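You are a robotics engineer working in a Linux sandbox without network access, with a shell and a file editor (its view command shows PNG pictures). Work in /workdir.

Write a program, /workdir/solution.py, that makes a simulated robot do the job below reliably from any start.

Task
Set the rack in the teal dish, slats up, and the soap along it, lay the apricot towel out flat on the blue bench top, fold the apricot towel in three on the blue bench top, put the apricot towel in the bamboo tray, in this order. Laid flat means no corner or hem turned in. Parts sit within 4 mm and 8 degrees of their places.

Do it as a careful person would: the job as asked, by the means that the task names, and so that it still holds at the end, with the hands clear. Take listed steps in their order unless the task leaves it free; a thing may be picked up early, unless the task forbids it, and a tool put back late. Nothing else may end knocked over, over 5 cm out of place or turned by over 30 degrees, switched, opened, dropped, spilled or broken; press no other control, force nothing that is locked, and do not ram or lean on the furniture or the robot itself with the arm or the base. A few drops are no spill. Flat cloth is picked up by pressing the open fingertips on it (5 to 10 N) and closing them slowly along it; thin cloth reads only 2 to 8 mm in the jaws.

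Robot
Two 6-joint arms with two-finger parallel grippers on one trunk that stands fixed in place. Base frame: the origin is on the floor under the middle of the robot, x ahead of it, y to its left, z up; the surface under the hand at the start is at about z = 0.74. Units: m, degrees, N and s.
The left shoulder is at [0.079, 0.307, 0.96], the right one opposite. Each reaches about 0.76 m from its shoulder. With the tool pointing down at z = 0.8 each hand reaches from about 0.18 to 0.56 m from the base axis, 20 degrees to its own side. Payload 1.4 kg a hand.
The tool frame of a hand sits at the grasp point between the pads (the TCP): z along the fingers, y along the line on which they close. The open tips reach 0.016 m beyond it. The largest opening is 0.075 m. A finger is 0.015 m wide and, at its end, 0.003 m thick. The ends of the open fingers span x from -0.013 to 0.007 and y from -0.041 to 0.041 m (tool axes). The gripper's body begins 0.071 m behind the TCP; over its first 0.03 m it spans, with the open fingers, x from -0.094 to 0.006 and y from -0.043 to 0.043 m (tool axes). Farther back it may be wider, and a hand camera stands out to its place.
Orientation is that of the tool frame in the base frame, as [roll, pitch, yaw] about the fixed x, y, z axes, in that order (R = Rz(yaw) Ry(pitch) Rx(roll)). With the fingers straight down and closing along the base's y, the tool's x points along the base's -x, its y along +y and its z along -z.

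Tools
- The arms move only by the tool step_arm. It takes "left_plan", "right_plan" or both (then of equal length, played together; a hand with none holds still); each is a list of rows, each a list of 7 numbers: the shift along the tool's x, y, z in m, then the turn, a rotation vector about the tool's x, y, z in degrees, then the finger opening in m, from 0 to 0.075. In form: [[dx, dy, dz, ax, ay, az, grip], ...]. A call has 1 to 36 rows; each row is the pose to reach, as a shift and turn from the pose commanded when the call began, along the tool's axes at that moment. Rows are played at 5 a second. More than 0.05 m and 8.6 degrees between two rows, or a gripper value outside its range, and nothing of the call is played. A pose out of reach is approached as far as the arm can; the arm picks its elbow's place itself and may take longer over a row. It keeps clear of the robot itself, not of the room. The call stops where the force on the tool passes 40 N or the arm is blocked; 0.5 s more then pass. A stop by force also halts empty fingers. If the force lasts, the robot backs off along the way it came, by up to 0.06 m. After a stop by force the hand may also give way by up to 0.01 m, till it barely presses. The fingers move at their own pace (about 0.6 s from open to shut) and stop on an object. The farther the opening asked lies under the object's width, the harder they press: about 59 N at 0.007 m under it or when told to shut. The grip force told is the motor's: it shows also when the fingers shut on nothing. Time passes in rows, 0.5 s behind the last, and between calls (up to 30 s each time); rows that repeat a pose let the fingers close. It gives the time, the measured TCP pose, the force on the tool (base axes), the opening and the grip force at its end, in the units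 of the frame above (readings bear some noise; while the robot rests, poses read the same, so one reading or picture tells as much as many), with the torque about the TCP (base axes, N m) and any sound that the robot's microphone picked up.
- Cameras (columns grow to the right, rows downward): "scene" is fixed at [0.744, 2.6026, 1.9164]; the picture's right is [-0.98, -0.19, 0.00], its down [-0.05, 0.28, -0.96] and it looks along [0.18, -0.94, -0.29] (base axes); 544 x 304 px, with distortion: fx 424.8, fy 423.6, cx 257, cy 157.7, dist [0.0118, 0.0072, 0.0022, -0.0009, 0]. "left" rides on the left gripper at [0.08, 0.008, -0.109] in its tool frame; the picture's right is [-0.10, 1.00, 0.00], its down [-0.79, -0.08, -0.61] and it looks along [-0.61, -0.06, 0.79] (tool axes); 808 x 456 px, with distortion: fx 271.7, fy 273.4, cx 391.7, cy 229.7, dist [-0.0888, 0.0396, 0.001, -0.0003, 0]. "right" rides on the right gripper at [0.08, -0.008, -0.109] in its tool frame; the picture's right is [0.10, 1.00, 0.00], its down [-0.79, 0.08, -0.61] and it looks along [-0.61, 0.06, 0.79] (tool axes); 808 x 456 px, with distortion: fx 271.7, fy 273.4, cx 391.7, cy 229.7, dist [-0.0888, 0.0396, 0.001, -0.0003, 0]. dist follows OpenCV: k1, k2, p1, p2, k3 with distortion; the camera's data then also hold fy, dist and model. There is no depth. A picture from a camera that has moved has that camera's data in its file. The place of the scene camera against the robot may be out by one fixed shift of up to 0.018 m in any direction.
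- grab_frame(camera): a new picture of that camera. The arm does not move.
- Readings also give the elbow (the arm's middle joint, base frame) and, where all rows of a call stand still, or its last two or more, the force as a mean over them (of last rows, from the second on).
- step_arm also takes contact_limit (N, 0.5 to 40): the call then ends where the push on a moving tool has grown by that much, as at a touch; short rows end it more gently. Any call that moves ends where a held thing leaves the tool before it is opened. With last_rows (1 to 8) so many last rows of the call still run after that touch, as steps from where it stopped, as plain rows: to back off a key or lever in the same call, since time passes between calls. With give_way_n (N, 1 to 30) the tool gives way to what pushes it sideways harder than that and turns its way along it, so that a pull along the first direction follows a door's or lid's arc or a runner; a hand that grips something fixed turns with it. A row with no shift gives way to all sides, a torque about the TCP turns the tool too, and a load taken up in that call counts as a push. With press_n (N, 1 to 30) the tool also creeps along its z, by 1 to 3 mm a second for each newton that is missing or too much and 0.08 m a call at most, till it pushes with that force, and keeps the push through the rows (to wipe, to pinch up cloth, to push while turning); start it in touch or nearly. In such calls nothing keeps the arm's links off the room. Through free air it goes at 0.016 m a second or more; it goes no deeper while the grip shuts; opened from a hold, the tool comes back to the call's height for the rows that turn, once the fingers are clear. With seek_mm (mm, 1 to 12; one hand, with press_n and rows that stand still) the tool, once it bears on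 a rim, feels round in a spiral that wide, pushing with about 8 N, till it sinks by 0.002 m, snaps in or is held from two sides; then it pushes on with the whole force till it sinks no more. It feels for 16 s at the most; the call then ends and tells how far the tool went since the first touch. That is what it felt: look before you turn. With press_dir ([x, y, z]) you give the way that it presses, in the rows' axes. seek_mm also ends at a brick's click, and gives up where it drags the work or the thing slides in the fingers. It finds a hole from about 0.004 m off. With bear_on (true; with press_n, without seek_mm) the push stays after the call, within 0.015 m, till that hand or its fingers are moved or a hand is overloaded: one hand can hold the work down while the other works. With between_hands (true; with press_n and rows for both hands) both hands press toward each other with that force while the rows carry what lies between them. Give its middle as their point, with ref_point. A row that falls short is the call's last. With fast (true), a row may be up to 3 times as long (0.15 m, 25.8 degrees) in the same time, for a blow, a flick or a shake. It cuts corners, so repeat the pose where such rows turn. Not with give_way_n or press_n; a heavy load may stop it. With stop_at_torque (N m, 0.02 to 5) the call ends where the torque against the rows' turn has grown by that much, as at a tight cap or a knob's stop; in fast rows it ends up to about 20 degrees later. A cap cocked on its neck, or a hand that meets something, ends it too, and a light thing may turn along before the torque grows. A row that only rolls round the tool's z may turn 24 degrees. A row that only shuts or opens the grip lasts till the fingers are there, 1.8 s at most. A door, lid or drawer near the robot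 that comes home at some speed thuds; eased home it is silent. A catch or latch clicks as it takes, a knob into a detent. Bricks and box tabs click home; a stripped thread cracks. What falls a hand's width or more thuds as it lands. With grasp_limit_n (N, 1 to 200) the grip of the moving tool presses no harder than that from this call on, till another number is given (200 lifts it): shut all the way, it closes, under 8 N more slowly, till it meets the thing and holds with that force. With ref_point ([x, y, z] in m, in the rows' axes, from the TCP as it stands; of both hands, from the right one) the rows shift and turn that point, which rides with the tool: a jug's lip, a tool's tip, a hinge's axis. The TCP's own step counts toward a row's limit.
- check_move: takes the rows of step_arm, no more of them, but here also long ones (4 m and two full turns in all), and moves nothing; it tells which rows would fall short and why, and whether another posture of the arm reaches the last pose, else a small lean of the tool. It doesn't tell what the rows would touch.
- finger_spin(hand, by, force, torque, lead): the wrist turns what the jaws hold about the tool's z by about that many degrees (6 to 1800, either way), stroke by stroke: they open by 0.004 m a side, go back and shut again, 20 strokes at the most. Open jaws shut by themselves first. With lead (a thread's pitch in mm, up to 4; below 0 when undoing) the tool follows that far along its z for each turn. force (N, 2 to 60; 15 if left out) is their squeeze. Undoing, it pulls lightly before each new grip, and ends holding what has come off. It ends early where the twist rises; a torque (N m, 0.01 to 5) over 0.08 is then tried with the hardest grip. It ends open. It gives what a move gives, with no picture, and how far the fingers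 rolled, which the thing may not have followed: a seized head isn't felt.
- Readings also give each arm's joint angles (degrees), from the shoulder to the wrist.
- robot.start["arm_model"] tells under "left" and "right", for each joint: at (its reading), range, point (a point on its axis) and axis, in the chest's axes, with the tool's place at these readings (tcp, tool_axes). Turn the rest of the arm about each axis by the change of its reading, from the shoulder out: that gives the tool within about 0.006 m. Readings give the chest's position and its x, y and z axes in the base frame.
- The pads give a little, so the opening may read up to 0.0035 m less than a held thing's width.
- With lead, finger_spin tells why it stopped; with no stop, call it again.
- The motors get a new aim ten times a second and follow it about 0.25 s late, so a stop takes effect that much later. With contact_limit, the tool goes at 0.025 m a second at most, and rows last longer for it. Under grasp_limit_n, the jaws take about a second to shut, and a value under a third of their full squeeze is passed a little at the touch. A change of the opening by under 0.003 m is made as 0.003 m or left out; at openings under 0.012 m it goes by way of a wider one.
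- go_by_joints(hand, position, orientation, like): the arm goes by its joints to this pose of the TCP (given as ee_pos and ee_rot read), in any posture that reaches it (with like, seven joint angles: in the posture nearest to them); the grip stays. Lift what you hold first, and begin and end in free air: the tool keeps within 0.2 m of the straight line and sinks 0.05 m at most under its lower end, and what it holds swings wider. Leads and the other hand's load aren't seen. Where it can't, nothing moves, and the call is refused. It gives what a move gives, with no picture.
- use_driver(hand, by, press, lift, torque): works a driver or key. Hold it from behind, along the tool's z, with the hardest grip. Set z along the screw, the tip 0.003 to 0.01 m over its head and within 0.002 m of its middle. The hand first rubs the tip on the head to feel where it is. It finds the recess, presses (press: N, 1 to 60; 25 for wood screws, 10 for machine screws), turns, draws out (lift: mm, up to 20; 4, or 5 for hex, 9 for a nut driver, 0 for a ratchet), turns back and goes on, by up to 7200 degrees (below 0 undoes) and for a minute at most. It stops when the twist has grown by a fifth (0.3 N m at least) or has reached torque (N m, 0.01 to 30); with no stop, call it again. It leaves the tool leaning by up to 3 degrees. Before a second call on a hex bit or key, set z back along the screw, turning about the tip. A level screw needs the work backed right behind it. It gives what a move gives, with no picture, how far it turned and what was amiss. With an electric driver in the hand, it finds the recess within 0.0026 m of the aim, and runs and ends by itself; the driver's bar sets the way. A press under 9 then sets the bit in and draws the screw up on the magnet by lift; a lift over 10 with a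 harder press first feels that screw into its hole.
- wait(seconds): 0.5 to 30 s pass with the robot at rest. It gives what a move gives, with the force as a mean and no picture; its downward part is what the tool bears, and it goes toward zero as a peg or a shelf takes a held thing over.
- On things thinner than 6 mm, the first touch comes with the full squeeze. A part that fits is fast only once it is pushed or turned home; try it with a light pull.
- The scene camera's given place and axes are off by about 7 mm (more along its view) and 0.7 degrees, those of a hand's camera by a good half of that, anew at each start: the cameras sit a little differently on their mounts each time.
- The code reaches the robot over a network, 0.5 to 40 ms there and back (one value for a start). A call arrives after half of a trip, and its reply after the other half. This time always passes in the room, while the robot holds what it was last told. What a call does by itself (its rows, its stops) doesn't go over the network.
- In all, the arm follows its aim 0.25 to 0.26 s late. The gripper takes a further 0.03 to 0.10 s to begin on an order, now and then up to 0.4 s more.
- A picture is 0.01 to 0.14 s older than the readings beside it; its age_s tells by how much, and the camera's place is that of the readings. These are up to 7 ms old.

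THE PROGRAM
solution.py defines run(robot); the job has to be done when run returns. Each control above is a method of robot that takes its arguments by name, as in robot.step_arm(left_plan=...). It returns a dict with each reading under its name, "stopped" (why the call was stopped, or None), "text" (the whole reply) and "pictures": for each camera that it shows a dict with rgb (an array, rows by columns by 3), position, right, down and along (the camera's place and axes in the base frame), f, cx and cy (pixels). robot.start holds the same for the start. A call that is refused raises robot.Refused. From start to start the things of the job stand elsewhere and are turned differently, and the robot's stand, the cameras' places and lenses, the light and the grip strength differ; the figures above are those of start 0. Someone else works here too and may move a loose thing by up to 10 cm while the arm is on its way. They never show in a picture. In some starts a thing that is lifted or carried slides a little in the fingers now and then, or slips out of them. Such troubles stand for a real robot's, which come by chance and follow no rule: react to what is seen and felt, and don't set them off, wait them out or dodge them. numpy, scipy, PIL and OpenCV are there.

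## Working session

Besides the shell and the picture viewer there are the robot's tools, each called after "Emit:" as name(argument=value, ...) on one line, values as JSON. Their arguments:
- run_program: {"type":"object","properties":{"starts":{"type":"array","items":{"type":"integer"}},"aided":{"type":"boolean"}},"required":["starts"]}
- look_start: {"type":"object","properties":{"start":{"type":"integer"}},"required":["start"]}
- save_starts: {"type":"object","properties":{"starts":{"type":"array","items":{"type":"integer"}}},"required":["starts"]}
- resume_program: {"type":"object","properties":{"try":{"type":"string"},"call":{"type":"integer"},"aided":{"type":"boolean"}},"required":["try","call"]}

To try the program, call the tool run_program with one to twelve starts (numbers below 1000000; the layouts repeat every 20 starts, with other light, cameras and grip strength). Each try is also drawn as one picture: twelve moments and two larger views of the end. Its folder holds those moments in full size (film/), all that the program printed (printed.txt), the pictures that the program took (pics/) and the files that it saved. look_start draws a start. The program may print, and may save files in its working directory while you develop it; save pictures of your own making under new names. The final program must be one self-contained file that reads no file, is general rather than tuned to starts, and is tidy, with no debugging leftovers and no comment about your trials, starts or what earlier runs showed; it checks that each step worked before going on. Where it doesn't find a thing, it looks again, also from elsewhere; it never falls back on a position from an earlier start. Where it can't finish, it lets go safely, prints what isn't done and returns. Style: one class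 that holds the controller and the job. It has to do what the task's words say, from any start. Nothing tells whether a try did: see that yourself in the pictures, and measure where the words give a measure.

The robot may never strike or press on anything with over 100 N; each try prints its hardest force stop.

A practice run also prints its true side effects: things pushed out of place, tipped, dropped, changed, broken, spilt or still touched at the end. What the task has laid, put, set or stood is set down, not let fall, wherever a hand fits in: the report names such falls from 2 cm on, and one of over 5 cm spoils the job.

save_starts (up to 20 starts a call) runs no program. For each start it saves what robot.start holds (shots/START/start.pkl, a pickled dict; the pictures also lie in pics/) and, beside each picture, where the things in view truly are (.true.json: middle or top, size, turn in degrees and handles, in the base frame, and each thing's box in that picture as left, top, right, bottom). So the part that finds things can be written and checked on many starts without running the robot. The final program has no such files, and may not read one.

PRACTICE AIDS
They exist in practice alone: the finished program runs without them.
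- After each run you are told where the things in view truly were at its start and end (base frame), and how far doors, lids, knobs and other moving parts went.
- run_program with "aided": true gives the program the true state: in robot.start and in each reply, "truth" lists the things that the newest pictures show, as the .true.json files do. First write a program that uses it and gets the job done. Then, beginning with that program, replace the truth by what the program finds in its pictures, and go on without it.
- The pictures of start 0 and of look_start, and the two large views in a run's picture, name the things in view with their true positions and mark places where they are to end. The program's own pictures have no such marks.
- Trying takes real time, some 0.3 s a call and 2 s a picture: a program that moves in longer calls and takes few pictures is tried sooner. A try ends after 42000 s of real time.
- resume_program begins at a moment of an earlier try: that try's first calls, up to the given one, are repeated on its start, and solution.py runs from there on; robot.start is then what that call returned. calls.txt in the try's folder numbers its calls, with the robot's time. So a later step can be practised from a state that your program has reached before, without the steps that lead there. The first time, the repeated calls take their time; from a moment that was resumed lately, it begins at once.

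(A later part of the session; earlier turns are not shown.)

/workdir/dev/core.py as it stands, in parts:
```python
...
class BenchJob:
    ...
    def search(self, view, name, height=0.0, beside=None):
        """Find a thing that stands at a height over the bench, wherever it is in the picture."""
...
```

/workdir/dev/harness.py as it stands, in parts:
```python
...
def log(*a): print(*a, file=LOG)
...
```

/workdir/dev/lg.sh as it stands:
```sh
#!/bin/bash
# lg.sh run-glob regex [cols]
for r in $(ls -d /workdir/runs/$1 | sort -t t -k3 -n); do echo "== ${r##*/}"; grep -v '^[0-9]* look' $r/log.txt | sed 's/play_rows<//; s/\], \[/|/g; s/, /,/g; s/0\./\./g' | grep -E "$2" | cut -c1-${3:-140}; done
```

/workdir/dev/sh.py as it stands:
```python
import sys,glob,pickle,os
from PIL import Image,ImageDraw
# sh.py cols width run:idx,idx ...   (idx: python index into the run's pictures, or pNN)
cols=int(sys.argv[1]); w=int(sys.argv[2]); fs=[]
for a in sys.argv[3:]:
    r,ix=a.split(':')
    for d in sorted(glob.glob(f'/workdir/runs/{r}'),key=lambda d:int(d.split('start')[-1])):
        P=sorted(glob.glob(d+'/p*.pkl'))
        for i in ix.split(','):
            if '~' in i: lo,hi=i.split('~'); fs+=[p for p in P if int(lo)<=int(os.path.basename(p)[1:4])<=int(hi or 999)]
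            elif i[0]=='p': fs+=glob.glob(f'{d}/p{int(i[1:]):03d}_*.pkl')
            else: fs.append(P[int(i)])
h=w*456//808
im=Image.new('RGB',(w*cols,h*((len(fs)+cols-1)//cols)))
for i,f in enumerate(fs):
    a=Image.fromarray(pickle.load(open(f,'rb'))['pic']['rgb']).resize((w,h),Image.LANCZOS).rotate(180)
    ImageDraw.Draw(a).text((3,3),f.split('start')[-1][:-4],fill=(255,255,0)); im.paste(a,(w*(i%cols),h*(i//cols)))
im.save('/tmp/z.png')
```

Emit:
run_program(starts=[80,81,85,88,96,93,102,106,111,115,117,103], aided=true)

```text
start 80: the program ran to its end; ended at 303 s after 151 calls; force stops 0; side effects: apricot towel is still touched; picture: runs/020_start80/film.png
truly, at the start (base frame, m): teal soap dish middle [0.384, -0.089, 0.748], turned 101.0 degrees; slatted soap rack middle [0.335, -0.215, 0.751], turned -17.0 degrees; lavender guest soap middle [0.389, 0.048, 0.752], turned -44.0 degrees; apricot towel middle [0.417, -0.379, 0.76], its own corners [[0.327, -0.283, 0.769], [0.322, -0.463, 0.747], [0.497, -0.479, 0.782], [0.511, -0.289, 0.747]], 31% lying open; blue bench top top [0.628, 0.07, 0.74], turned -90.0 degrees; guest tray top [0.472, 0.482, 0.745], turned -92.0 degrees; towel basket middle [0.419, -0.38, 0.757], turned -92.0 degrees
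truly, at the end (base frame, m): teal soap dish middle [0.384, -0.089, 0.748], turned 101.0 degrees; slatted soap rack middle [0.335, -0.215, 0.751], turned -17.0 degrees; lavender guest soap middle [0.389, 0.048, 0.752], turned -44.0 degrees; apricot towel middle [0.565, 0.01, 0.748], its own corners [[0.718, 0.137, 0.743], [0.474, 0.244, 0.743], [0.691, -0.122, 0.747], [0.465, -0.193, 0.763]], 58% lying open; blue bench top top [0.628, 0.07, 0.74], turned -90.0 degrees; guest tray top [0.472, 0.482, 0.745], turned -92.0 degrees; towel basket middle [0.419, -0.38, 0.757], turned -92.0 degrees; bamboo tray middle [0.472, 0.482, 0.75], turned -92.0 degrees
time
[]
151 w 0.075 0.0042 sim 303.1 real 2835

start 81: the program ran to its end; ended at 304 s after 167 calls; force stops 1, the hardest at 106 N; side effects: apricot towel is still touched; picture: runs/020_start81/film.png
truly, at the start (base frame, m): teal soap dish middle [0.316, -0.018, 0.748], turned 171.0 degrees; slatted soap rack middle [0.295, -0.155, 0.751], turned -178.0 degrees; lavender guest soap middle [0.297, 0.134, 0.752], turned -1.0 degrees; apricot towel middle [0.466, -0.281, 0.76], its own corners [[0.366, -0.196, 0.769], [0.382, -0.375, 0.747], [0.558, -0.37, 0.782], [0.549, -0.18, 0.747]], 31% lying open; blue bench top top [0.578, 0.17, 0.74], turned -90.0 degrees; guest tray top [0.433, 0.551, 0.745], turned -94.0 degrees; bamboo tray middle [0.433, 0.551, 0.75], turned -94.0 degrees; towel basket middle [0.468, -0.281, 0.757], turned -85.0 degrees
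truly, at the end (base frame, m): teal soap dish middle [0.316, -0.018, 0.748], turned 171.0 degrees; slatted soap rack middle [0.295, -0.157, 0.751], turned -177.0 degrees; lavender guest soap middle [0.297, 0.134, 0.752], turned -1.0 degrees; apricot towel middle [0.54, 0.075, 0.748], its own corners [[0.677, 0.208, 0.743], [0.444, 0.284, 0.775], [0.682, -0.044, 0.751], [0.458, -0.151, 0.756]], 58% lying open; blue bench top top [0.578, 0.17, 0.74], turned -90.0 degrees; guest tray top [0.433, 0.551, 0.745], turned -94.0 degrees; towel basket middle [0.469, -0.281, 0.757], turned -85.0 degrees; bamboo tray middle [0.433, 0.551, 0.75], turned -94.0 degrees
time
[]
167 w 0.0042 0.0049 sim 304.2 real 2873

start 85: the program ran to its end; ended at 314 s after 173 calls; force stops 0; side effects: none; picture: runs/020_start85/film.png
truly, at the start (base frame, m): teal soap dish middle [0.446, 0.018, 0.748], turned -78.0 degrees; slatted soap rack middle [0.386, -0.11, 0.751], turned -95.0 degrees; lavender guest soap middle [0.418, 0.133, 0.752], turned -7.0 degrees; apricot towel middle [0.573, -0.253, 0.76], its own corners [[0.508, -0.139, 0.769], [0.462, -0.313, 0.747], [0.629, -0.368, 0.782], [0.685, -0.187, 0.747]], 31% lying open; blue bench top top [0.678, 0.17, 0.74], turned -90.0 degrees; guest tray top [0.529, 0.512, 0.745], turned -97.0 degrees; towel basket middle [0.575, -0.254, 0.757], turned -105.0 degrees
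truly, at the end (base frame, m): teal soap dish middle [0.446, 0.018, 0.748], turned -78.0 degrees; slatted soap rack middle [0.386, -0.11, 0.751], turned -95.0 degrees; lavender guest soap middle [0.418, 0.133, 0.752], turned -7.0 degrees; apricot towel middle [0.647, 0.127, 0.745], its own corners [[0.759, -0.11, 0.747], [0.57, -0.073, 0.743], [0.587, 0.322, 0.744], [0.798, 0.328, 0.743]], 93% lying open; blue bench top top [0.678, 0.17, 0.74], turned -90.0 degrees; guest tray top [0.529, 0.512, 0.745], turned -97.0 degrees; bamboo tray middle [0.529, 0.512, 0.75], turned -97.0 degrees; towel basket middle [0.575, -0.254, 0.757], turned -105.0 degrees
time
[]
173 w 0.075 0.075 sim 314.0 real 2898

start 88: the program ran to its end; ended at 63 s after 45 calls; force stops 0; side effects: none; picture: runs/020_start88/film.png
truly, at the start (base frame, m): teal soap dish middle [0.404, -0.127, 0.748], turned -80.0 degrees; slatted soap rack middle [0.401, -0.27, 0.751], turned -75.0 degrees; lavender guest soap middle [0.417, 0.038, 0.752], turned -66.0 degrees; apricot towel middle [0.505, -0.445, 0.76], its own corners [[0.408, -0.356, 0.769], [0.418, -0.536, 0.747], [0.594, -0.537, 0.782], [0.592, -0.347, 0.747]], 30% lying open; guest tray top [0.53, 0.359, 0.745], turned -86.0 degrees; bamboo tray middle [0.53, 0.359, 0.75], turned -86.0 degrees; towel basket middle [0.507, -0.445, 0.757], turned -87.0 degrees
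truly, at the end (base frame, m): teal soap dish middle [0.404, -0.127, 0.748], turned -80.0 degrees; slatted soap rack middle [0.401, -0.27, 0.751], turned -75.0 degrees; lavender guest soap middle [0.417, 0.038, 0.752], turned -66.0 degrees; apricot towel middle [0.505, -0.445, 0.76], its own corners [[0.408, -0.356, 0.769], [0.418, -0.536, 0.747], [0.594, -0.537, 0.782], [0.592, -0.347, 0.747]], 30% lying open; blue bench top top [0.678, 0.02, 0.74], turned -90.0 degrees; guest tray top [0.53, 0.359, 0.745], turned -86.0 degrees; bamboo tray middle [0.53, 0.359, 0.75], turned -86.0 degrees; towel basket middle [0.507, -0.445, 0.757], turned -87.0 degrees; small red t-shirt middle [0.876, 0.458, 0.774], its own corners (two of the hem, then the upper outer ends) [[0.888, 0.427, 0.752], [0.894, 0.453, 0.745], [0.961, 0.519, 0.745], [0.776, 0.429, 0.746]], the middle of its top edge [0.858, 0.502, 0.746], 21% lying open; dry washing basket middle [0.874, 0.458, 0.765], turned -89.0 degrees
the basket is not to be seen
[]
45 w 0.0749 0.0749 sim 63.0 real 233

start 96: the program ran to its end; ended at 346 s after 196 calls; force stops 0; side effects: none; picture: runs/020_start96/film.png
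truly, at the start (base frame, m): teal soap dish middle [0.425, 0.071, 0.748], turned -166.0 degrees; slatted soap rack middle [0.421, -0.135, 0.751], turned 114.0 degrees; lavender guest soap middle [0.422, 0.183, 0.752], turned -92.0 degrees; apricot towel middle [0.594, -0.266, 0.76], its own corners [[0.485, -0.192, 0.769], [0.521, -0.369, 0.747], [0.696, -0.344, 0.782], [0.665, -0.156, 0.747]], 31% lying open; blue bench top top [0.678, 0.17, 0.74], turned -90.0 degrees; guest tray top [0.515, 0.531, 0.745], turned -93.0 degrees; towel basket middle [0.596, -0.265, 0.757], turned -78.0 degrees
truly, at the end (base frame, m): teal soap dish middle [0.425, 0.071, 0.748], turned -166.0 degrees; slatted soap rack middle [0.421, -0.135, 0.751], turned 114.0 degrees; lavender guest soap middle [0.422, 0.183, 0.752], turned -92.0 degrees; apricot towel middle [0.646, 0.081, 0.753], its own corners [[0.753, 0.044, 0.758], [0.665, 0.0, 0.752], [0.567, 0.124, 0.755], [0.634, 0.162, 0.758]], 35% lying open; blue bench top top [0.678, 0.17, 0.74], turned -90.0 degrees; guest tray top [0.515, 0.531, 0.745], turned -93.0 degrees; towel basket middle [0.596, -0.265, 0.757], turned -78.0 degrees; bamboo tray middle [0.515, 0.531, 0.75], turned -93.0 degrees
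time
['flat', 'folded']
196 w 0.0751 0.0747 sim 345.8 real 3103

start 93: the program ran to its end; ended at 343 s after 220 calls; force stops 0; side effects: apricot towel is still touched; picture: runs/020_start93/film.png
truly, at the start (base frame, m): teal soap dish middle [0.446, 0.017, 0.748], turned -115.0 degrees; slatted soap rack middle [0.422, -0.111, 0.751], turned -101.0 degrees; lavender guest soap middle [0.403, 0.165, 0.752], turned 28.0 degrees; apricot towel middle [0.517, -0.284, 0.76], its own corners [[0.433, -0.182, 0.769], [0.418, -0.362, 0.747], [0.592, -0.387, 0.782], [0.616, -0.199, 0.747]], 32% lying open; blue bench top top [0.678, 0.17, 0.74], turned -90.0 degrees; guest tray top [0.511, 0.501, 0.745], turned -89.0 degrees; towel basket middle [0.519, -0.284, 0.757], turned -95.0 degrees; bamboo tray middle [0.511, 0.501, 0.75], turned -89.0 degrees
truly, at the end (base frame, m): teal soap dish middle [0.446, 0.017, 0.748], turned -115.0 degrees; slatted soap rack middle [0.422, -0.111, 0.751], turned -101.0 degrees; lavender guest soap middle [0.403, 0.165, 0.752], turned 28.0 degrees; apricot towel middle [0.724, 0.087, 0.756], its own corners [[0.593, -0.029, 0.743], [0.742, -0.151, 0.743], [0.641, 0.158, 0.747], [0.736, 0.312, 0.828]], 40% lying open; blue bench top top [0.678, 0.17, 0.74], turned -90.0 degrees; guest tray top [0.511, 0.501, 0.745], turned -89.0 degrees; towel basket middle [0.519, -0.284, 0.757], turned -95.0 degrees; flush valve board middle [0.688, 0.17, 0.548], turned -90.0 degrees; bamboo tray middle [0.511, 0.501, 0.75], turned -89.0 degrees; small red t-shirt middle [0.855, 0.616, 0.774], its own corners (two of the hem, then the upper outer ends) [[0.864, 0.584, 0.752], [0.873, 0.609, 0.745], [0.947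, 0.667, 0.745], [0.753, 0.599, 0.746]], the middle of its top edge [0.843, 0.662, 0.746], 21% lying open; dry washing basket middle [0.854, 0.616, 0.765], turned -95.0 degrees
time
[]
220 w 0.0046 0.075 sim 343.2 real 3318

start 102: the program ran to its end; ended at 272 s after 178 calls; force stops 0; side effects: none; picture: runs/020_start102/film.png
truly, at the start (base frame, m): teal soap dish middle [0.275, -0.086, 0.748], turned -85.0 degrees; slatted soap rack middle [0.271, -0.209, 0.751], turned -92.0 degrees; lavender guest soap middle [0.29, 0.054, 0.752], turned 110.0 degrees; apricot towel middle [0.328, -0.382, 0.76], its own corners [[0.225, -0.3, 0.769], [0.247, -0.479, 0.747], [0.423, -0.468, 0.782], [0.408, -0.279, 0.747]], 31% lying open; blue bench top top [0.528, 0.07, 0.74], turned -90.0 degrees; guest tray top [0.37, 0.478, 0.745], turned -85.0 degrees; towel basket middle [0.33, -0.382, 0.757], turned -83.0 degrees
truly, at the end (base frame, m): teal soap dish middle [0.275, -0.086, 0.748], turned -85.0 degrees; slatted soap rack middle [0.271, -0.209, 0.751], turned -92.0 degrees; lavender guest soap middle [0.29, 0.054, 0.752], turned 110.0 degrees; apricot towel middle [0.765, 0.21, 0.763], its own corners [[0.775, 0.312, 0.746], [0.709, 0.175, 0.781], [0.74, 0.23, 0.743], [0.722, 0.077, 0.743]], 23% lying open; blue bench top top [0.528, 0.07, 0.74], turned -90.0 degrees; guest tray top [0.37, 0.478, 0.745], turned -85.0 degrees; towel basket middle [0.33, -0.382, 0.757], turned -83.0 degrees; bamboo tray middle [0.37, 0.478, 0.75], turned -85.0 degrees
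the towel would not lie flat
[]
178 w 0.075 0.075 sim 271.3 real 2543

start 106: the program ran to its end; ended at 306 s after 177 calls; force stops 1, the hardest at 61 N; side effects: none; picture: runs/020_start106/film.png
truly, at the start (base frame, m): teal soap dish middle [0.337, -0.116, 0.748], turned 12.0 degrees; slatted soap rack middle [0.307, -0.271, 0.751], turned -137.0 degrees; lavender guest soap middle [0.303, 0.044, 0.752], turned 62.0 degrees; apricot towel middle [0.512, -0.345, 0.76], its own corners [[0.381, -0.328, 0.769], [0.493, -0.47, 0.747], [0.637, -0.369, 0.782], [0.526, -0.215, 0.747]], 32% lying open; blue bench top top [0.578, 0.02, 0.74], turned -90.0 degrees; guest tray top [0.435, 0.388, 0.745], turned -89.0 degrees; towel basket middle [0.513, -0.344, 0.757], turned -52.0 degrees
truly, at the end (base frame, m): teal soap dish middle [0.337, -0.116, 0.748], turned 12.0 degrees; slatted soap rack middle [0.307, -0.271, 0.751], turned -137.0 degrees; lavender guest soap middle [0.303, 0.044, 0.752], turned 62.0 degrees; apricot towel middle [0.642, 0.039, 0.754], its own corners [[0.65, 0.151, 0.75], [0.668, 0.245, 0.745], [0.645, -0.187, 0.751], [0.501, -0.114, 0.743]], 46% lying open; blue bench top top [0.578, 0.02, 0.74], turned -90.0 degrees; guest tray top [0.435, 0.388, 0.745], turned -89.0 degrees; bamboo tray middle [0.435, 0.388, 0.75], turned -89.0 degrees; towel basket middle [0.552, -0.37, 0.757], turned -62.0 degrees; small red t-shirt middle [0.772, 0.463, 0.774], its own corners (two of the hem, then the upper outer ends) [[0.783, 0.431, 0.752], [0.79, 0.457, 0.745], [0.859, 0.52, 0.745], [0.671, 0.437, 0.746]], the middle of its top edge [0.755, 0.507, 0.746], 21% lying open; dry washing basket middle [0.77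, 0.462, 0.765], turned -91.0 degrees
time
[]
177 w 0.0497 0.0499 sim 306.0 real 3256

start 111: the program ran to its end; ended at 349 s after 189 calls; force stops 0; side effects: none; picture: runs/020_start111/film.png
truly, at the start (base frame, m): teal soap dish middle [0.431, 0.084, 0.748], turned 41.0 degrees; slatted soap rack middle [0.416, -0.059, 0.751], turned 56.0 degrees; lavender guest soap middle [0.392, 0.199, 0.752], turned 64.0 degrees; apricot towel middle [0.481, -0.249, 0.76], its own corners [[0.397, -0.148, 0.769], [0.382, -0.328, 0.747], [0.556, -0.353, 0.782], [0.58, -0.164, 0.747]], 31% lying open; blue bench top top [0.678, 0.22, 0.74], turned -90.0 degrees; guest tray top [0.531, 0.622, 0.745], turned -89.0 degrees; towel basket middle [0.483, -0.249, 0.757], turned -95.0 degrees
truly, at the end (base frame, m): teal soap dish middle [0.431, 0.084, 0.748], turned 41.0 degrees; lavender guest soap middle [0.392, 0.199, 0.752], turned 64.0 degrees; apricot towel middle [0.477, 0.025, 0.771], its own corners [[0.559, -0.03, 0.746], [0.384, -0.069, 0.774], [0.555, 0.001, 0.758], [0.545, 0.031, 0.762]], 21% lying open; blue bench top top [0.678, 0.22, 0.74], turned -90.0 degrees; guest tray top [0.531, 0.622, 0.745], turned -89.0 degrees
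time
['flat', 'folded']
189 w 0.0746 0.0748 sim 348.6 real 3252

start 115: the program ran to its end; ended at 322 s after 183 calls; force stops 0; side effects: none; picture: runs/020_start115/film.png
truly, at the start (base frame, m): teal soap dish middle [0.446, -0.112, 0.748], turned -163.0 degrees; slatted soap rack middle [0.419, -0.249, 0.751], turned -66.0 degrees; lavender guest soap middle [0.4, -0.003, 0.752], turned -18.0 degrees; apricot towel middle [0.479, -0.44, 0.76], its own corners [[0.387, -0.346, 0.769], [0.387, -0.526, 0.747], [0.563, -0.537, 0.782], [0.571, -0.347, 0.747]], 31% lying open; blue bench top top [0.678, 0.02, 0.74], turned -90.0 degrees; guest tray top [0.523, 0.386, 0.745], turned -86.0 degrees; towel basket middle [0.481, -0.44, 0.757], turned -90.0 degrees
truly, at the end (base frame, m): teal soap dish middle [0.446, -0.112, 0.748], turned -163.0 degrees; slatted soap rack middle [0.419, -0.249, 0.751], turned -66.0 degrees; lavender guest soap middle [0.4, -0.003, 0.752], turned -18.0 degrees; apricot towel middle [0.513, 0.102, 0.765], its own corners [[0.607, 0.168, 0.743], [0.603, 0.2, 0.743], [0.495, 0.055, 0.743], [0.441, 0.078, 0.743]], 23% lying open; blue bench top top [0.678, 0.02, 0.74], turned -90.0 degrees; guest tray top [0.523, 0.386, 0.745], turned -86.0 degrees
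time
[]
183 w 0.075 0.075 sim 321.7 real 3476

start 117: the program ran to its end; ended at 316 s after 163 calls; force stops 0; side effects: apricot towel is still touched; picture: runs/020_start117/film.png
truly, at the start (base frame, m): teal soap dish middle [0.353, -0.065, 0.748], turned -102.0 degrees; slatted soap rack middle [0.368, -0.199, 0.751], turned 0.0 degrees; lavender guest soap middle [0.386, 0.113, 0.752], turned 160.0 degrees; apricot towel middle [0.534, -0.303, 0.76], its own corners [[0.446, -0.205, 0.769], [0.438, -0.385, 0.747], [0.613, -0.403, 0.782], [0.629, -0.214, 0.747]], 31% lying open; blue bench top top [0.628, 0.12, 0.74], turned -90.0 degrees; guest tray top [0.472, 0.47, 0.745], turned -96.0 degrees; towel basket middle [0.536, -0.303, 0.757], turned -93.0 degrees
truly, at the end (base frame, m): teal soap dish middle [0.353, -0.065, 0.748], turned -102.0 degrees; slatted soap rack middle [0.368, -0.199, 0.751], turned 0.0 degrees; lavender guest soap middle [0.386, 0.113, 0.752], turned 160.0 degrees; apricot towel middle [0.58, 0.072, 0.927], its own corners [[0.521, 0.015, 0.931], [0.556, 0.008, 1.095], [0.507, 0.179, 0.819], [0.611, 0.144, 0.743]], 17% lying open; blue bench top top [0.628, 0.12, 0.74], turned -90.0 degrees; guest tray top [0.472, 0.47, 0.745], turned -96.0 degrees; bamboo tray middle [0.472, 0.47, 0.75], turned -96.0 degrees
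time
[]
163 w 0.0042 0.0044 sim 315.7 real 3215

start 103: the program ran to its end; ended at 306 s after 151 calls; force stops 0; side effects: none; picture: runs/020_start103/film.png
truly, at the start (base frame, m): teal soap dish middle [0.348, -0.039, 0.748], turned 94.0 degrees; slatted soap rack middle [0.32, -0.168, 0.751], turned -91.0 degrees; lavender guest soap middle [0.328, 0.106, 0.752], turned 91.0 degrees; apricot towel middle [0.43, -0.345, 0.76], its own corners [[0.351, -0.239, 0.769], [0.327, -0.418, 0.747], [0.5, -0.452, 0.782], [0.533, -0.265, 0.747]], 31% lying open; blue bench top top [0.578, 0.12, 0.74], turned -90.0 degrees; guest tray top [0.423, 0.463, 0.745], turned -94.0 degrees; towel basket middle [0.432, -0.345, 0.757], turned -98.0 degrees; bamboo tray middle [0.423, 0.463, 0.75], turned -94.0 degrees
truly, at the end (base frame, m): teal soap dish middle [0.348, -0.039, 0.748], turned 94.0 degrees; slatted soap rack middle [0.32, -0.168, 0.751], turned -91.0 degrees; lavender guest soap middle [0.328, 0.106, 0.752], turned 91.0 degrees; apricot towel middle [0.567, 0.025, 0.747], its own corners [[0.453, 0.244, 0.746], [0.521, 0.205, 0.748], [0.628, -0.184, 0.757], [0.446, -0.183, 0.745]], 68% lying open; blue bench top top [0.578, 0.12, 0.74], turned -90.0 degrees; guest tray top [0.423, 0.463, 0.745], turned -94.0 degrees; towel basket middle [0.432, -0.345, 0.757], turned -98.0 degrees; bamboo tray middle [0.423, 0.463, 0.75], turned -94.0 degrees; flush valve board middle [0.588, 0.12, 0.548], turned -90.0 degrees
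time
[]
151 w 0.05 0.0503 sim 305.6 real 3235
```

```bash
cd /workdir/dev; for s in 81 106; do n=$(grep -nE 'F\[.*\] +[a-zA-Z]' ../runs/020_start$s/log.txt | head -1 | cut -d: -f1); sed -n "$((n-9)),$((n+3))p" ../runs/020_start$s/log.txt | sed 's/play_rows<//; s/\], \[/|/g; s/, /,/g; s/0\./\./g' | cut -c1-220; echo; done; cat > ev.sh <<'E'
#!/bin/bash
# ev.sh run-glob : compact events
for r in $(ls -d /workdir/runs/$1 | sort -t t -k3 -n); do echo "== ${r##*/}"; python3 - $r/log.txt <<'P'
import sys,re,ast
out=[]
for l in open(sys.argv[1]):
    if '## ' not in l: continue
    w=l.split('## ')[1].split(); t=w[0]
    if t=='round': out.append('\n '+w[1]+':'+''.join(k[0].upper()+v[0] for k,v in re.findall(r"'(left|right)': '(\w+)'",l)))
    elif t=='fresh': out.append('f'+w[-3])
    elif t=='taken': out.append('T%s %s'%(w[2][1:],' '.join(x for x in w[3:5] if x[0] in 'LR')))
    elif t in('corners','again'): out.append(t[0]+'['+','.join(re.findall(r"'([A-D]\d+)'",l))+']')
    elif t=='inspect':
        m=re.search(r'span (\S+) depth (\S+) .*area (\S+) diag (\S+) flat (\w).*TRUE (\S+)',l); out.append('I(%s)'%(' '.join(m.groups()).replace('0.','.') if m else 'none'))
    elif t=='site': out.append(l.split('site')[1].strip())
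    else: out.append(t+'('+l.split()[-1].replace('0.','.')+')')
print(' '.join(out))
P
done
E
chmod +x ev.sh; ./ev.sh '020_*'
```

```text
== 020_start80
[0.465 0.03  0.74 ] 
 9: 
 17:Ra fB9 T.317 LB8 RD148 
 36:Lh fD4 T.472 LB7 RD19 spread(.29) flap(.52) c[D82,C14,A3] 
 56:Lh fD4 T.476 LB7 RD21 spread(.3) flap(.49) c[A3] a[A3] steep(.12) 
 84:LfRh curtain(.22) laid(.54) 
 89: I(.408 .224 .0747 .433 F .59) c[D6,B3] a[B3] c[C4,D6,A51] a[D9] 
 108:LfRf curtain(.25) laid(.57) 
 113: I(.434 .218 .0699 .425 F .62) c[D3,C13,A3,B5] a[B4] c[D3,C13,A10] a[D4] 
 132:LfRf curtain(.3) laid(.57) 
 137: I(.427 .222 .0698 .427 F .61) c[D3,C14,A3] c[D5,C15,A11,B7] a[D5] 
 151:Rf
== 020_start81
[0.44 0.08 0.74] 
 9: 
 17:Ra fB6 T.311 LB12 RD152 
 36:Lh fD5 T.462 LB7 RD18 spread(.27) flap(.53) c[] 
 56:Lh 
 67:Lh fD17 T.452 LB9 RD29 spread(.29) flap(.53) c[] 
 89:Lh fD5 T.462 LB7 RD30 spread(.32) flap(.5) c[A4] a[A4] steep(.13) 
 117:LfRh curtain(.24) laid(.52) 
 122: I(.396 .219 .0758 .427 F .6) c[B3] a[B3] c[C3,D3] a[D7] 
 143:LfRf curtain(.31) laid(.59) 
 148: I(.422 .230 .0723 .424 F .64) c[D6,A3,B4] a[B3] c[D4,C22,A11] a[D4] 
 167:LfRf
== 020_start85
[0.53 0.11 0.74] 
 9: 
 19:Ra fC6 T.188 LC16 RA96 
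 40:Lh fA30 T.395 LC15 RA44 
 57:Rh fC17 T.407 LC25 RA36 
 76:Lh fA3 T.414 LC22 RA32 
 93:Rh fC9 T.446 LC15 RA33 spread(.35) flap(.43) c[B9,D4] a[D5] steep(.18) 
 120:LfRh curtain(.17) laid(.69) 
 125: I(.433 .275 .1064 .467 F .91) c[B37,A14,C165] c[A12] 
 173:
== 020_start88
[ 0.455 -0.01   0.74 ] 
 9:
== 020_start93
[0.535 0.06  0.74 ] 
 9: 
 18:Ra fC8 T.338 LC18 RA133 
 37:Lh fA9 T.457 LC15 RA30 spread(.28) flap(.49) c[B5,A94,D4] a[] a[] 
 62:Lh fB91 
 84:Lh fA5 T.465 LC13 RA31 spread(.29) flap(.5) c[A3,D4,B7] a[B7] steep(.15) 
 112:LhRf curtain(.14) laid(.81) 
 117: I(.460 .273 .1199 .506 F 1.0) c[D7] a[D4] c[B17,A4] 
 130:Lf fB33 fB25 fB17 
 159:Lf fB8 fB7 fB6 
 188:Lf fB5 fB21 T.46 LD24 RB39 spread(.28) flap(.4) c[A3,B3] a[] a[] 
 220:Lf
== 020_start96
[0.515 0.1   0.74 ] 
 9: 
 18:Ra fC8 T.328 LC35 RA110 
 37:Lh fA9 T.421 LC34 RA25 
 54:Rh fC14 T.456 LC16 RA24 spread(.36) flap(.41) c[B6,C99,D4] a[D6] steep(.17) 
 81:LfRh curtain(.18) laid(.81) 
 86: I(.224 .274 .0604 .335 F 1.0) c[B9,A13] c[B7,D193,C11] a[B7] a[B5] 
 107:Rf fD20 T.479 LD14 RB32 spread(.28) flap(.62) c[A6,C6] a[C7] steep(.28) 
 135:LfRf curtain(.21) laid(.95) 
 140: I(.440 .269 .1152 .509 T 1.0) hem(.99) pulled(.92) over(.66) I(.299 .277 .0792 .379 F .66) hem(.62) pulled(.61) over(.33) I(.159 .277 .0412 .292 F .35) I(.157 .278 .0411 .293 F .35) I(.158 .277 .0407 .292 F .35) I(.158 .278 .0410 .292 F .35) 
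 196:
== 020_start102
[0.44 0.03 0.74] 
 9: 
 17:Ra fB3 T.321 LB28 RD98 
 36:Lh fD3 T.424 LB26 RD9 
 53:Rh fB32 T.446 LB47 RD4 spread(.32) flap(.44) c[B7] 
 73:Rh fB10 T.489 LB17 RD3 spread(.37) flap(.43) c[D7,C6] a[C6] steep(.12) 
 101:LhRf curtain(.23) laid(.55) 
 106: I(.419 .221 .0762 .432 F .62) c[C54,B82,B7] a[B9] c[D5,C71] a[D6] 
 125:LfRf curtain(.22) laid(.2) 
 130: I(.230 .164 .0318 .218 F .23) 
 133: I(.230 .164 .0312 .216 F .23) 
 136: I(.229 .164 .0305 .218 F .23) 
 139: I(.228 .164 .0309 .216 F .23) 
 142: I(.229 .164 .0312 .218 F .23) 
 145: I(.230 .164 .0308 .218 F .23) 
 148: I(.230 .164 .0312 .218 F .23) 
 151: I(.230 .164 .0314 .218 F .23) 
 154: I(.228 .164 .0308 .218 F .23) 
 157: I(.229 .164 .0312 .218 F .23) 
 160: I(.230 .164 .0316 .218 F .23) 
 163: I(.230 .164 .0310 .218 F .23) 
 166: I(.228 .164 .0309 .219 F .23) 
 169: I(.228 .164 .0311 .218 F .23) 
 172: I(.229 .164 .0310 .218 F .23) 
 175: I(.230 .164 .0311 .218 F .23)
== 020_start103
[0.44 0.03 0.74] 
 9: 
 17:Ra fB3 T.336 LB17 RD95 
 36:Lh fD4 fD13 T.432 LB6 RD25 spread(.31) flap(.42) c[C4] a[C4] steep(.15) 
 69:LhRf curtain(.23) laid(.61) 
 74: I(.422 .221 .0808 .436 F .63) c[A6] a[A7] c[D6,C62] a[D6] a[D6] 
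 103:Lf fC14 fC16 T.432 LB19 RC25 spread(.3) flap(.37) c[D8,C75,D211] a[D8] a[D8] steep(.12) 
 146:LfRf curtain(.26) laid(.65) 
 151:
== 020_start106
[0.44 0.04 0.74] 
 9: 
 17:Ra fB12 T.39 LB19 RD75 
 34:Lh fD10 T.441 LB3 RD38 spread(.38) flap(.36) c[D103,D62,C3] a[C3] a[C3] 
 70:Lh 
 82:Lh fC132 T.424 LB8 RD32 
 101:Rh fB11 T.437 LB12 RD36 spread(.34) flap(.49) c[B7] 
 121:Rh fB7 T.428 LB25 RD41 
 139:Lh fD3 fD6 T.445 LB15 RD24 spread(.42) flap(.44) c[C7] a[C7] steep(.12) 
 172:LhRf curtain(.26) laid(.44) 
 177:
== 020_start111
[0.52 0.09 0.74] 
 9: 
 18:Ra fB8 T.316 LB20 RD115 
 37:Lh fC12 T.429 LA33 RC17 
 54:Rh fA4 T.466 LA17 RC8 spread(.31) flap(.57) c[A6,B4,D3] a[B5] steep(.2) 
 81:LfRh curtain(.19) laid(.85) 
 86: I(.441 .276 .1203 .513 T 1.0) hem(.99) pulled(.9) over(.65) I(.296 .276 .0792 .380 F .67) hem(.65) pulled(.65) over(.36) I(.174 .275 .0430 .295 F .37) stack(.35) lifted(.14) over(.14) down(.35) I(.179 .286 .0431 .293 F .36) 
 143: I(.230 .294 .0556 .312 F .36) c[] c[] 
 158:La fB13 fB7 T.256 LA180 RB18 
 189:
== 020_start115
[0.545 0.03  0.74 ] 
 9: 
 17:Ra fB11 T.399 LB23 RD77 
 34:Lh fC41 
 54:Lh fD8 T.425 LB20 RD22 
 72:Rh fB26 fB27 T.404 LB38 RD20 
 95:Lh fD19 fD12 T.401 LB38 RD20 
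 118:Rh fB9 T.392 LB13 RD13 
 137:Lh fD4 fD10 T.434 LB11 RD13 spread(.33) flap(.48) c[D11] 
 163:Lh fC81 T.372 LB12 RD50 
 183:
== 020_start117
[0.44 0.05 0.74] 
 9: 
 18:Ra fC5 T.357 LC15 RA105 
 37:Lh fA12 fA7 T.418 LC9 RA23 
 60:Rh fC9 T.443 LC17 RA19 spread(.33) flap(.5) c[D3,B5] a[D3] steep(.17) 
 87:LfRh curtain(.14) laid(.8) 
 92: I(.436 .270 .0973 .504 F 1.0) c[C6] a[C7] c[D4,B3] a[B3] 
 111:LfRf curtain(.21) laid(.91) 
 116: I(.216 .262 .0482 .308 F .98) c[B3] c[B3] a[B3] 
 129:Rf fD9 fD8 T.465 LD33 RB38 spread(.26) flap(.53) c[A4,C7] a[C8] steep(.17) 
 163:LfRfsed: invalid option -- '8'
Usage: sed [OPTION]... {script-only-if-no-other-script} [input-file]...

  -n, --quiet, --silent
                 suppress automatic printing of pattern space
      --debug
                 annotate program execution
  -e script, --expression=script
                 add the script to the commands to be executed
  -f script-file, --file=script-file
                 add the contents of script-file to the commands to be executed
  --follow-symlinks
                 follow symlinks when processing in place
  -i[SUFFIX], --in-place[=SUFFIX]
                 edit files in place (makes backup if SUFFIX supplied)
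  -l N, --line-length=N
                 specify the desired line-wrap length for the 'l' command
  --posix
                 disable all GNU extensions.
  -E, -r, --regexp-extended
                 use extended regular expressions in the script
                 (for portability use POSIX -E).
  -s, --separate
                 consider files as separate rather than as a single,
                 continuous long stream.
      --sandbox
                 operate in sandbox mode (disable e/r/w commands).
  -u, --unbuffered
                 load minimal amounts of data from the input files and flush
                 the output buffers more often
  -z, --null-data
                 separate lines by NUL characters
      --help     display this help and exit
      --version  output version information and exit

If no -e, --expression, -f, or --file option is given, then the first
non-option argument is taken as the sed script to interpret.  All
remaining arguments are names of input files; if no input files are
specified, then the standard input is read.

GNU sed home page: <https://www.gnu.org/software/sed/>.
General help using GNU software: <https://www.gnu.org/gethelp/>.
sed: invalid option -- '8'
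Usage: sed [OPTION]... {script-only-if-no-other-script} [input-file]...

  -n, --quiet, --silent
                 suppress automatic printing of pattern space
      --debug
                 annotate program execution
  -e script, --expression=script
                 add the script to the commands to be executed
  -f script-file, --file=script-file
                 add the contents of script-file to the commands to be executed
  --follow-symlinks
                 follow symlinks when processing in place
  -i[SUFFIX], --in-place[=SUFFIX]
                 edit files in place (makes backup if SUFFIX supplied)
  -l N, --line-length=N
                 specify the desired line-wrap length for the 'l' command
  --posix
                 disable all GNU extensions.
  -E, -r, --regexp-extended
                 use extended regular expressions in the script
                 (for portability use POSIX -E).
  -s, --separate
                 consider files as separate rather than as a single,
                 continuous long stream.
      --sandbox
                 operate in sandbox mode (disable e/r/w commands).
  -u, --unbuffered
                 load minimal amounts of data from the input files and flush
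                 the output buffers more often
  -z, --null-data
                 separate lines by NUL characters
      --help     display this help and exit
      --version  output version information and exit

If no -e, --expression, -f, or --file option is given, then the first
non-option argument is taken as the sed script to interpret.  All
remaining arguments are names of input files; if no input files are
specified, then the standard input is read.

GNU sed home page: <https://www.gnu.org/software/sed/>.
General help using GNU software: <https://www.gnu.org/gethelp/>.
```

```bash
cd /workdir/dev; ./lg.sh '020_start80' '## (spread|flap|steep|curtain|laid|inspect)' 250 | sed 's/mid .*TRUE//' | head -12;  ./lg.sh '020_start102' '## (spread|flap|steep|curtain|laid|inspect)' 250 | sed 's/mid .*TRUE//' | sed -n '4,12p'; ./lg.sh '020_start103' '## (spread|flap|steep|curtain|laid|inspect)' 250 | sed 's/mid .*TRUE//' | head -7; for s in 81 106; do grep -B7 -A3 -E 'F\[[^]]*\] [a-zA-KM-QS-Z]' ../runs/020_start$s/log.txt | sed 's/play_rows<//; s/\], \[/|/g; s/, /,/g; s/0\./\./g' | cut -c1-200 | head -14; echo; done
```

```text
== 020_start80
  ## spread 51 LB7 RD16 [[464,162,94|469,260,337|461,-132,271|478,-202,320]] .29
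  ## flap 54 LB7 [[460,173,3|663,269,72|698,-128,8|653,-213,15]] .52
  ## spread 72 LB7 RD18 [[464,165,94|465,261,334|496,-129,195|482,-208,311]] .3
  ## flap 75 RD19 [[449,163,3|653,262,14|658,-148,8|670,-215,45]] .49
  ## steep 84 LA31 RD22 [[541,169,77|678,75,3|607,41,272|590,3,385]] .12
  ## curtain 85 LA32 RD20 [[561,233,317|592,213,107|586,-95,212|592,-179,320]] .22
  ## laid 87 LA31 RD21 [[661,237,45|492,212,3|594,-99,3|687,-181,36]] .54
  ## inspect 92  .59 top 36 diag 351 424 [[663,251,16|492,211,3|589,-92,3|641,-186,5]] 
  ## curtain 109 LB36 RD34 [[680,158,131|558,238,329|597,-122,130|563,-194,337]] .25
  ## laid 111 LB35 RD33 [[701,145,3|469,243,26|689,-117,7|469,-203,23]] .57
  ## inspect 116  .62 top 31 diag 257 457 [[702,143,3|458,242,3|690,-114,7|463,-215,3]] 
  ## spread 89 LB18 RD4 [[477,203,199|448,285,327|476,-92,101|446,-207,329]] .37
  ## flap 92 LB18 [[605,199,5|655,287,75|481,-89,3|625,-204,3]] .43
  ## steep 101 LB18 RC31 [[571,95,297|571,76,409|519,-99,74|621,31,3]] .12
  ## curtain 102 LB15 RC30 [[547,173,228|581,235,341|546,-183,325|562,-157,108]] .23
  ## laid 104 LB17 RC32 [[614,178,24|684,238,57|637,-187,47|467,-125,5]] .55
  ## inspect 109  .62 top 37 diag 373 421 [[609,175,25|683,237,3|636,-197,10|467,-125,5]] 
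  ## curtain 126 LB27 RD34 [[535,166,117|550,236,330|578,-114,119|567,-204,323]] .22
  ## laid 128 LB25 [[746,268,91|728,239,287|737,234,3|720,81,3]] .2
  ## inspect 133  .23 top 78 diag 89 105 [[773,316,6|707,179,41|738,234,3|720,81,3]] 
== 020_start103
  ## spread 57 LB9 RD21 [[482,193,198|442,252,340|421,-150,179|445,-207,333]] .31
  ## flap 60 LB11 [[698,201,3|643,253,71|502,-142,3|641,-190,13]] .42
  ## steep 69 LB9 RC31 [[597,-39,257|567,21,393|513,-144,67|642,-99,3]] .15
  ## curtain 70 LB8 RC32 [[610,211,209|576,233,346|544,-183,322|595,-162,110]] .23
  ## laid 72 LB10 RC31 [[617,258,3|667,242,49|641,-181,45|471,-155,6]] .61
  ## inspect 77  .63 top 41 diag 455 438 [[615,262,3|651,245,8|652,-192,10|471,-155,6]] 
55 97.6 views_of<take_corner 13 R[ .391 -.1    .171] w.0749 F[1.3,1.4,-.9] 
56 look right ['dish','soap']
  ## corners []
  ## round 56 {'left': 'hanging','right': None} LB9 [[449,203,3|646,306,71|686,-94,11|594,-179,3]] .53
57 101.5 sweep<hang<find_second_corner 27 L[.529 .044 .282] w.0023 F[-1.1,2.5,-1.0] 
58 102.2 move<sight_corner 6 R[ .391 -.102  .172] w.0749 F[2.4,1.1,-.9] 
59 look right ['dish','soap']
60 104.3 move<sight_corner 7 R[ .449 -.067  .033] w.0749 F[-.1,-1.1,2.5] stopped in row 7 (right hand): the force on the tool passed 
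61 look right []
62 105.8 move<sight_corner 4 R[ .406 -.109  .09 ] w.0749 F[1.0,1.0,-1.3] 
63 look right ['rack']

  ## round 70 {'left': 'hanging','right': None} LB8 [[703,182,3|642,263,60|500,-42,7|632,-62,27]] .37
71 123.0 sweep<hang<find_second_corner 26 L[.557 .096 .235] w.0025 F[-.8,.1,-1.0] 
72 124.0 rise<sight_corner 2 R[ .492 -.048  .152] w.0746 F[-2.2,-1.6,-.7] 
73 124.7 move<sight_corner 7 R[ .486 -.047  .144] w.0746 F[3.2,1.1,.1] 
74 look right []
75 125.6 move<sight_corner 11 R[ .485 -.047  .143] w.0746 F[3.5,2.4,1.4] 
76 look right []
77 127.9 move<sight_corner 11 R[ .566 -.029  .014] w.0746 F[-.8,1.2,.5] stopped in row 8 (right hand): the force on the tool passed 
78 look right []
79 13.0 move<sight_corner 7 R[ .489 -.094  .044] w.0746 F[.0,.8,-1.2] 
80 look right []
```

```bash
cd /workdir/dev; python3 sh.py 3 520 '020_start80:90~92' '020_start81:123~125' '020_start102:107~109' '020_start103:75~77' '020_start96:87~89' '020_start117:93~95'
```

```text
(no output)
```

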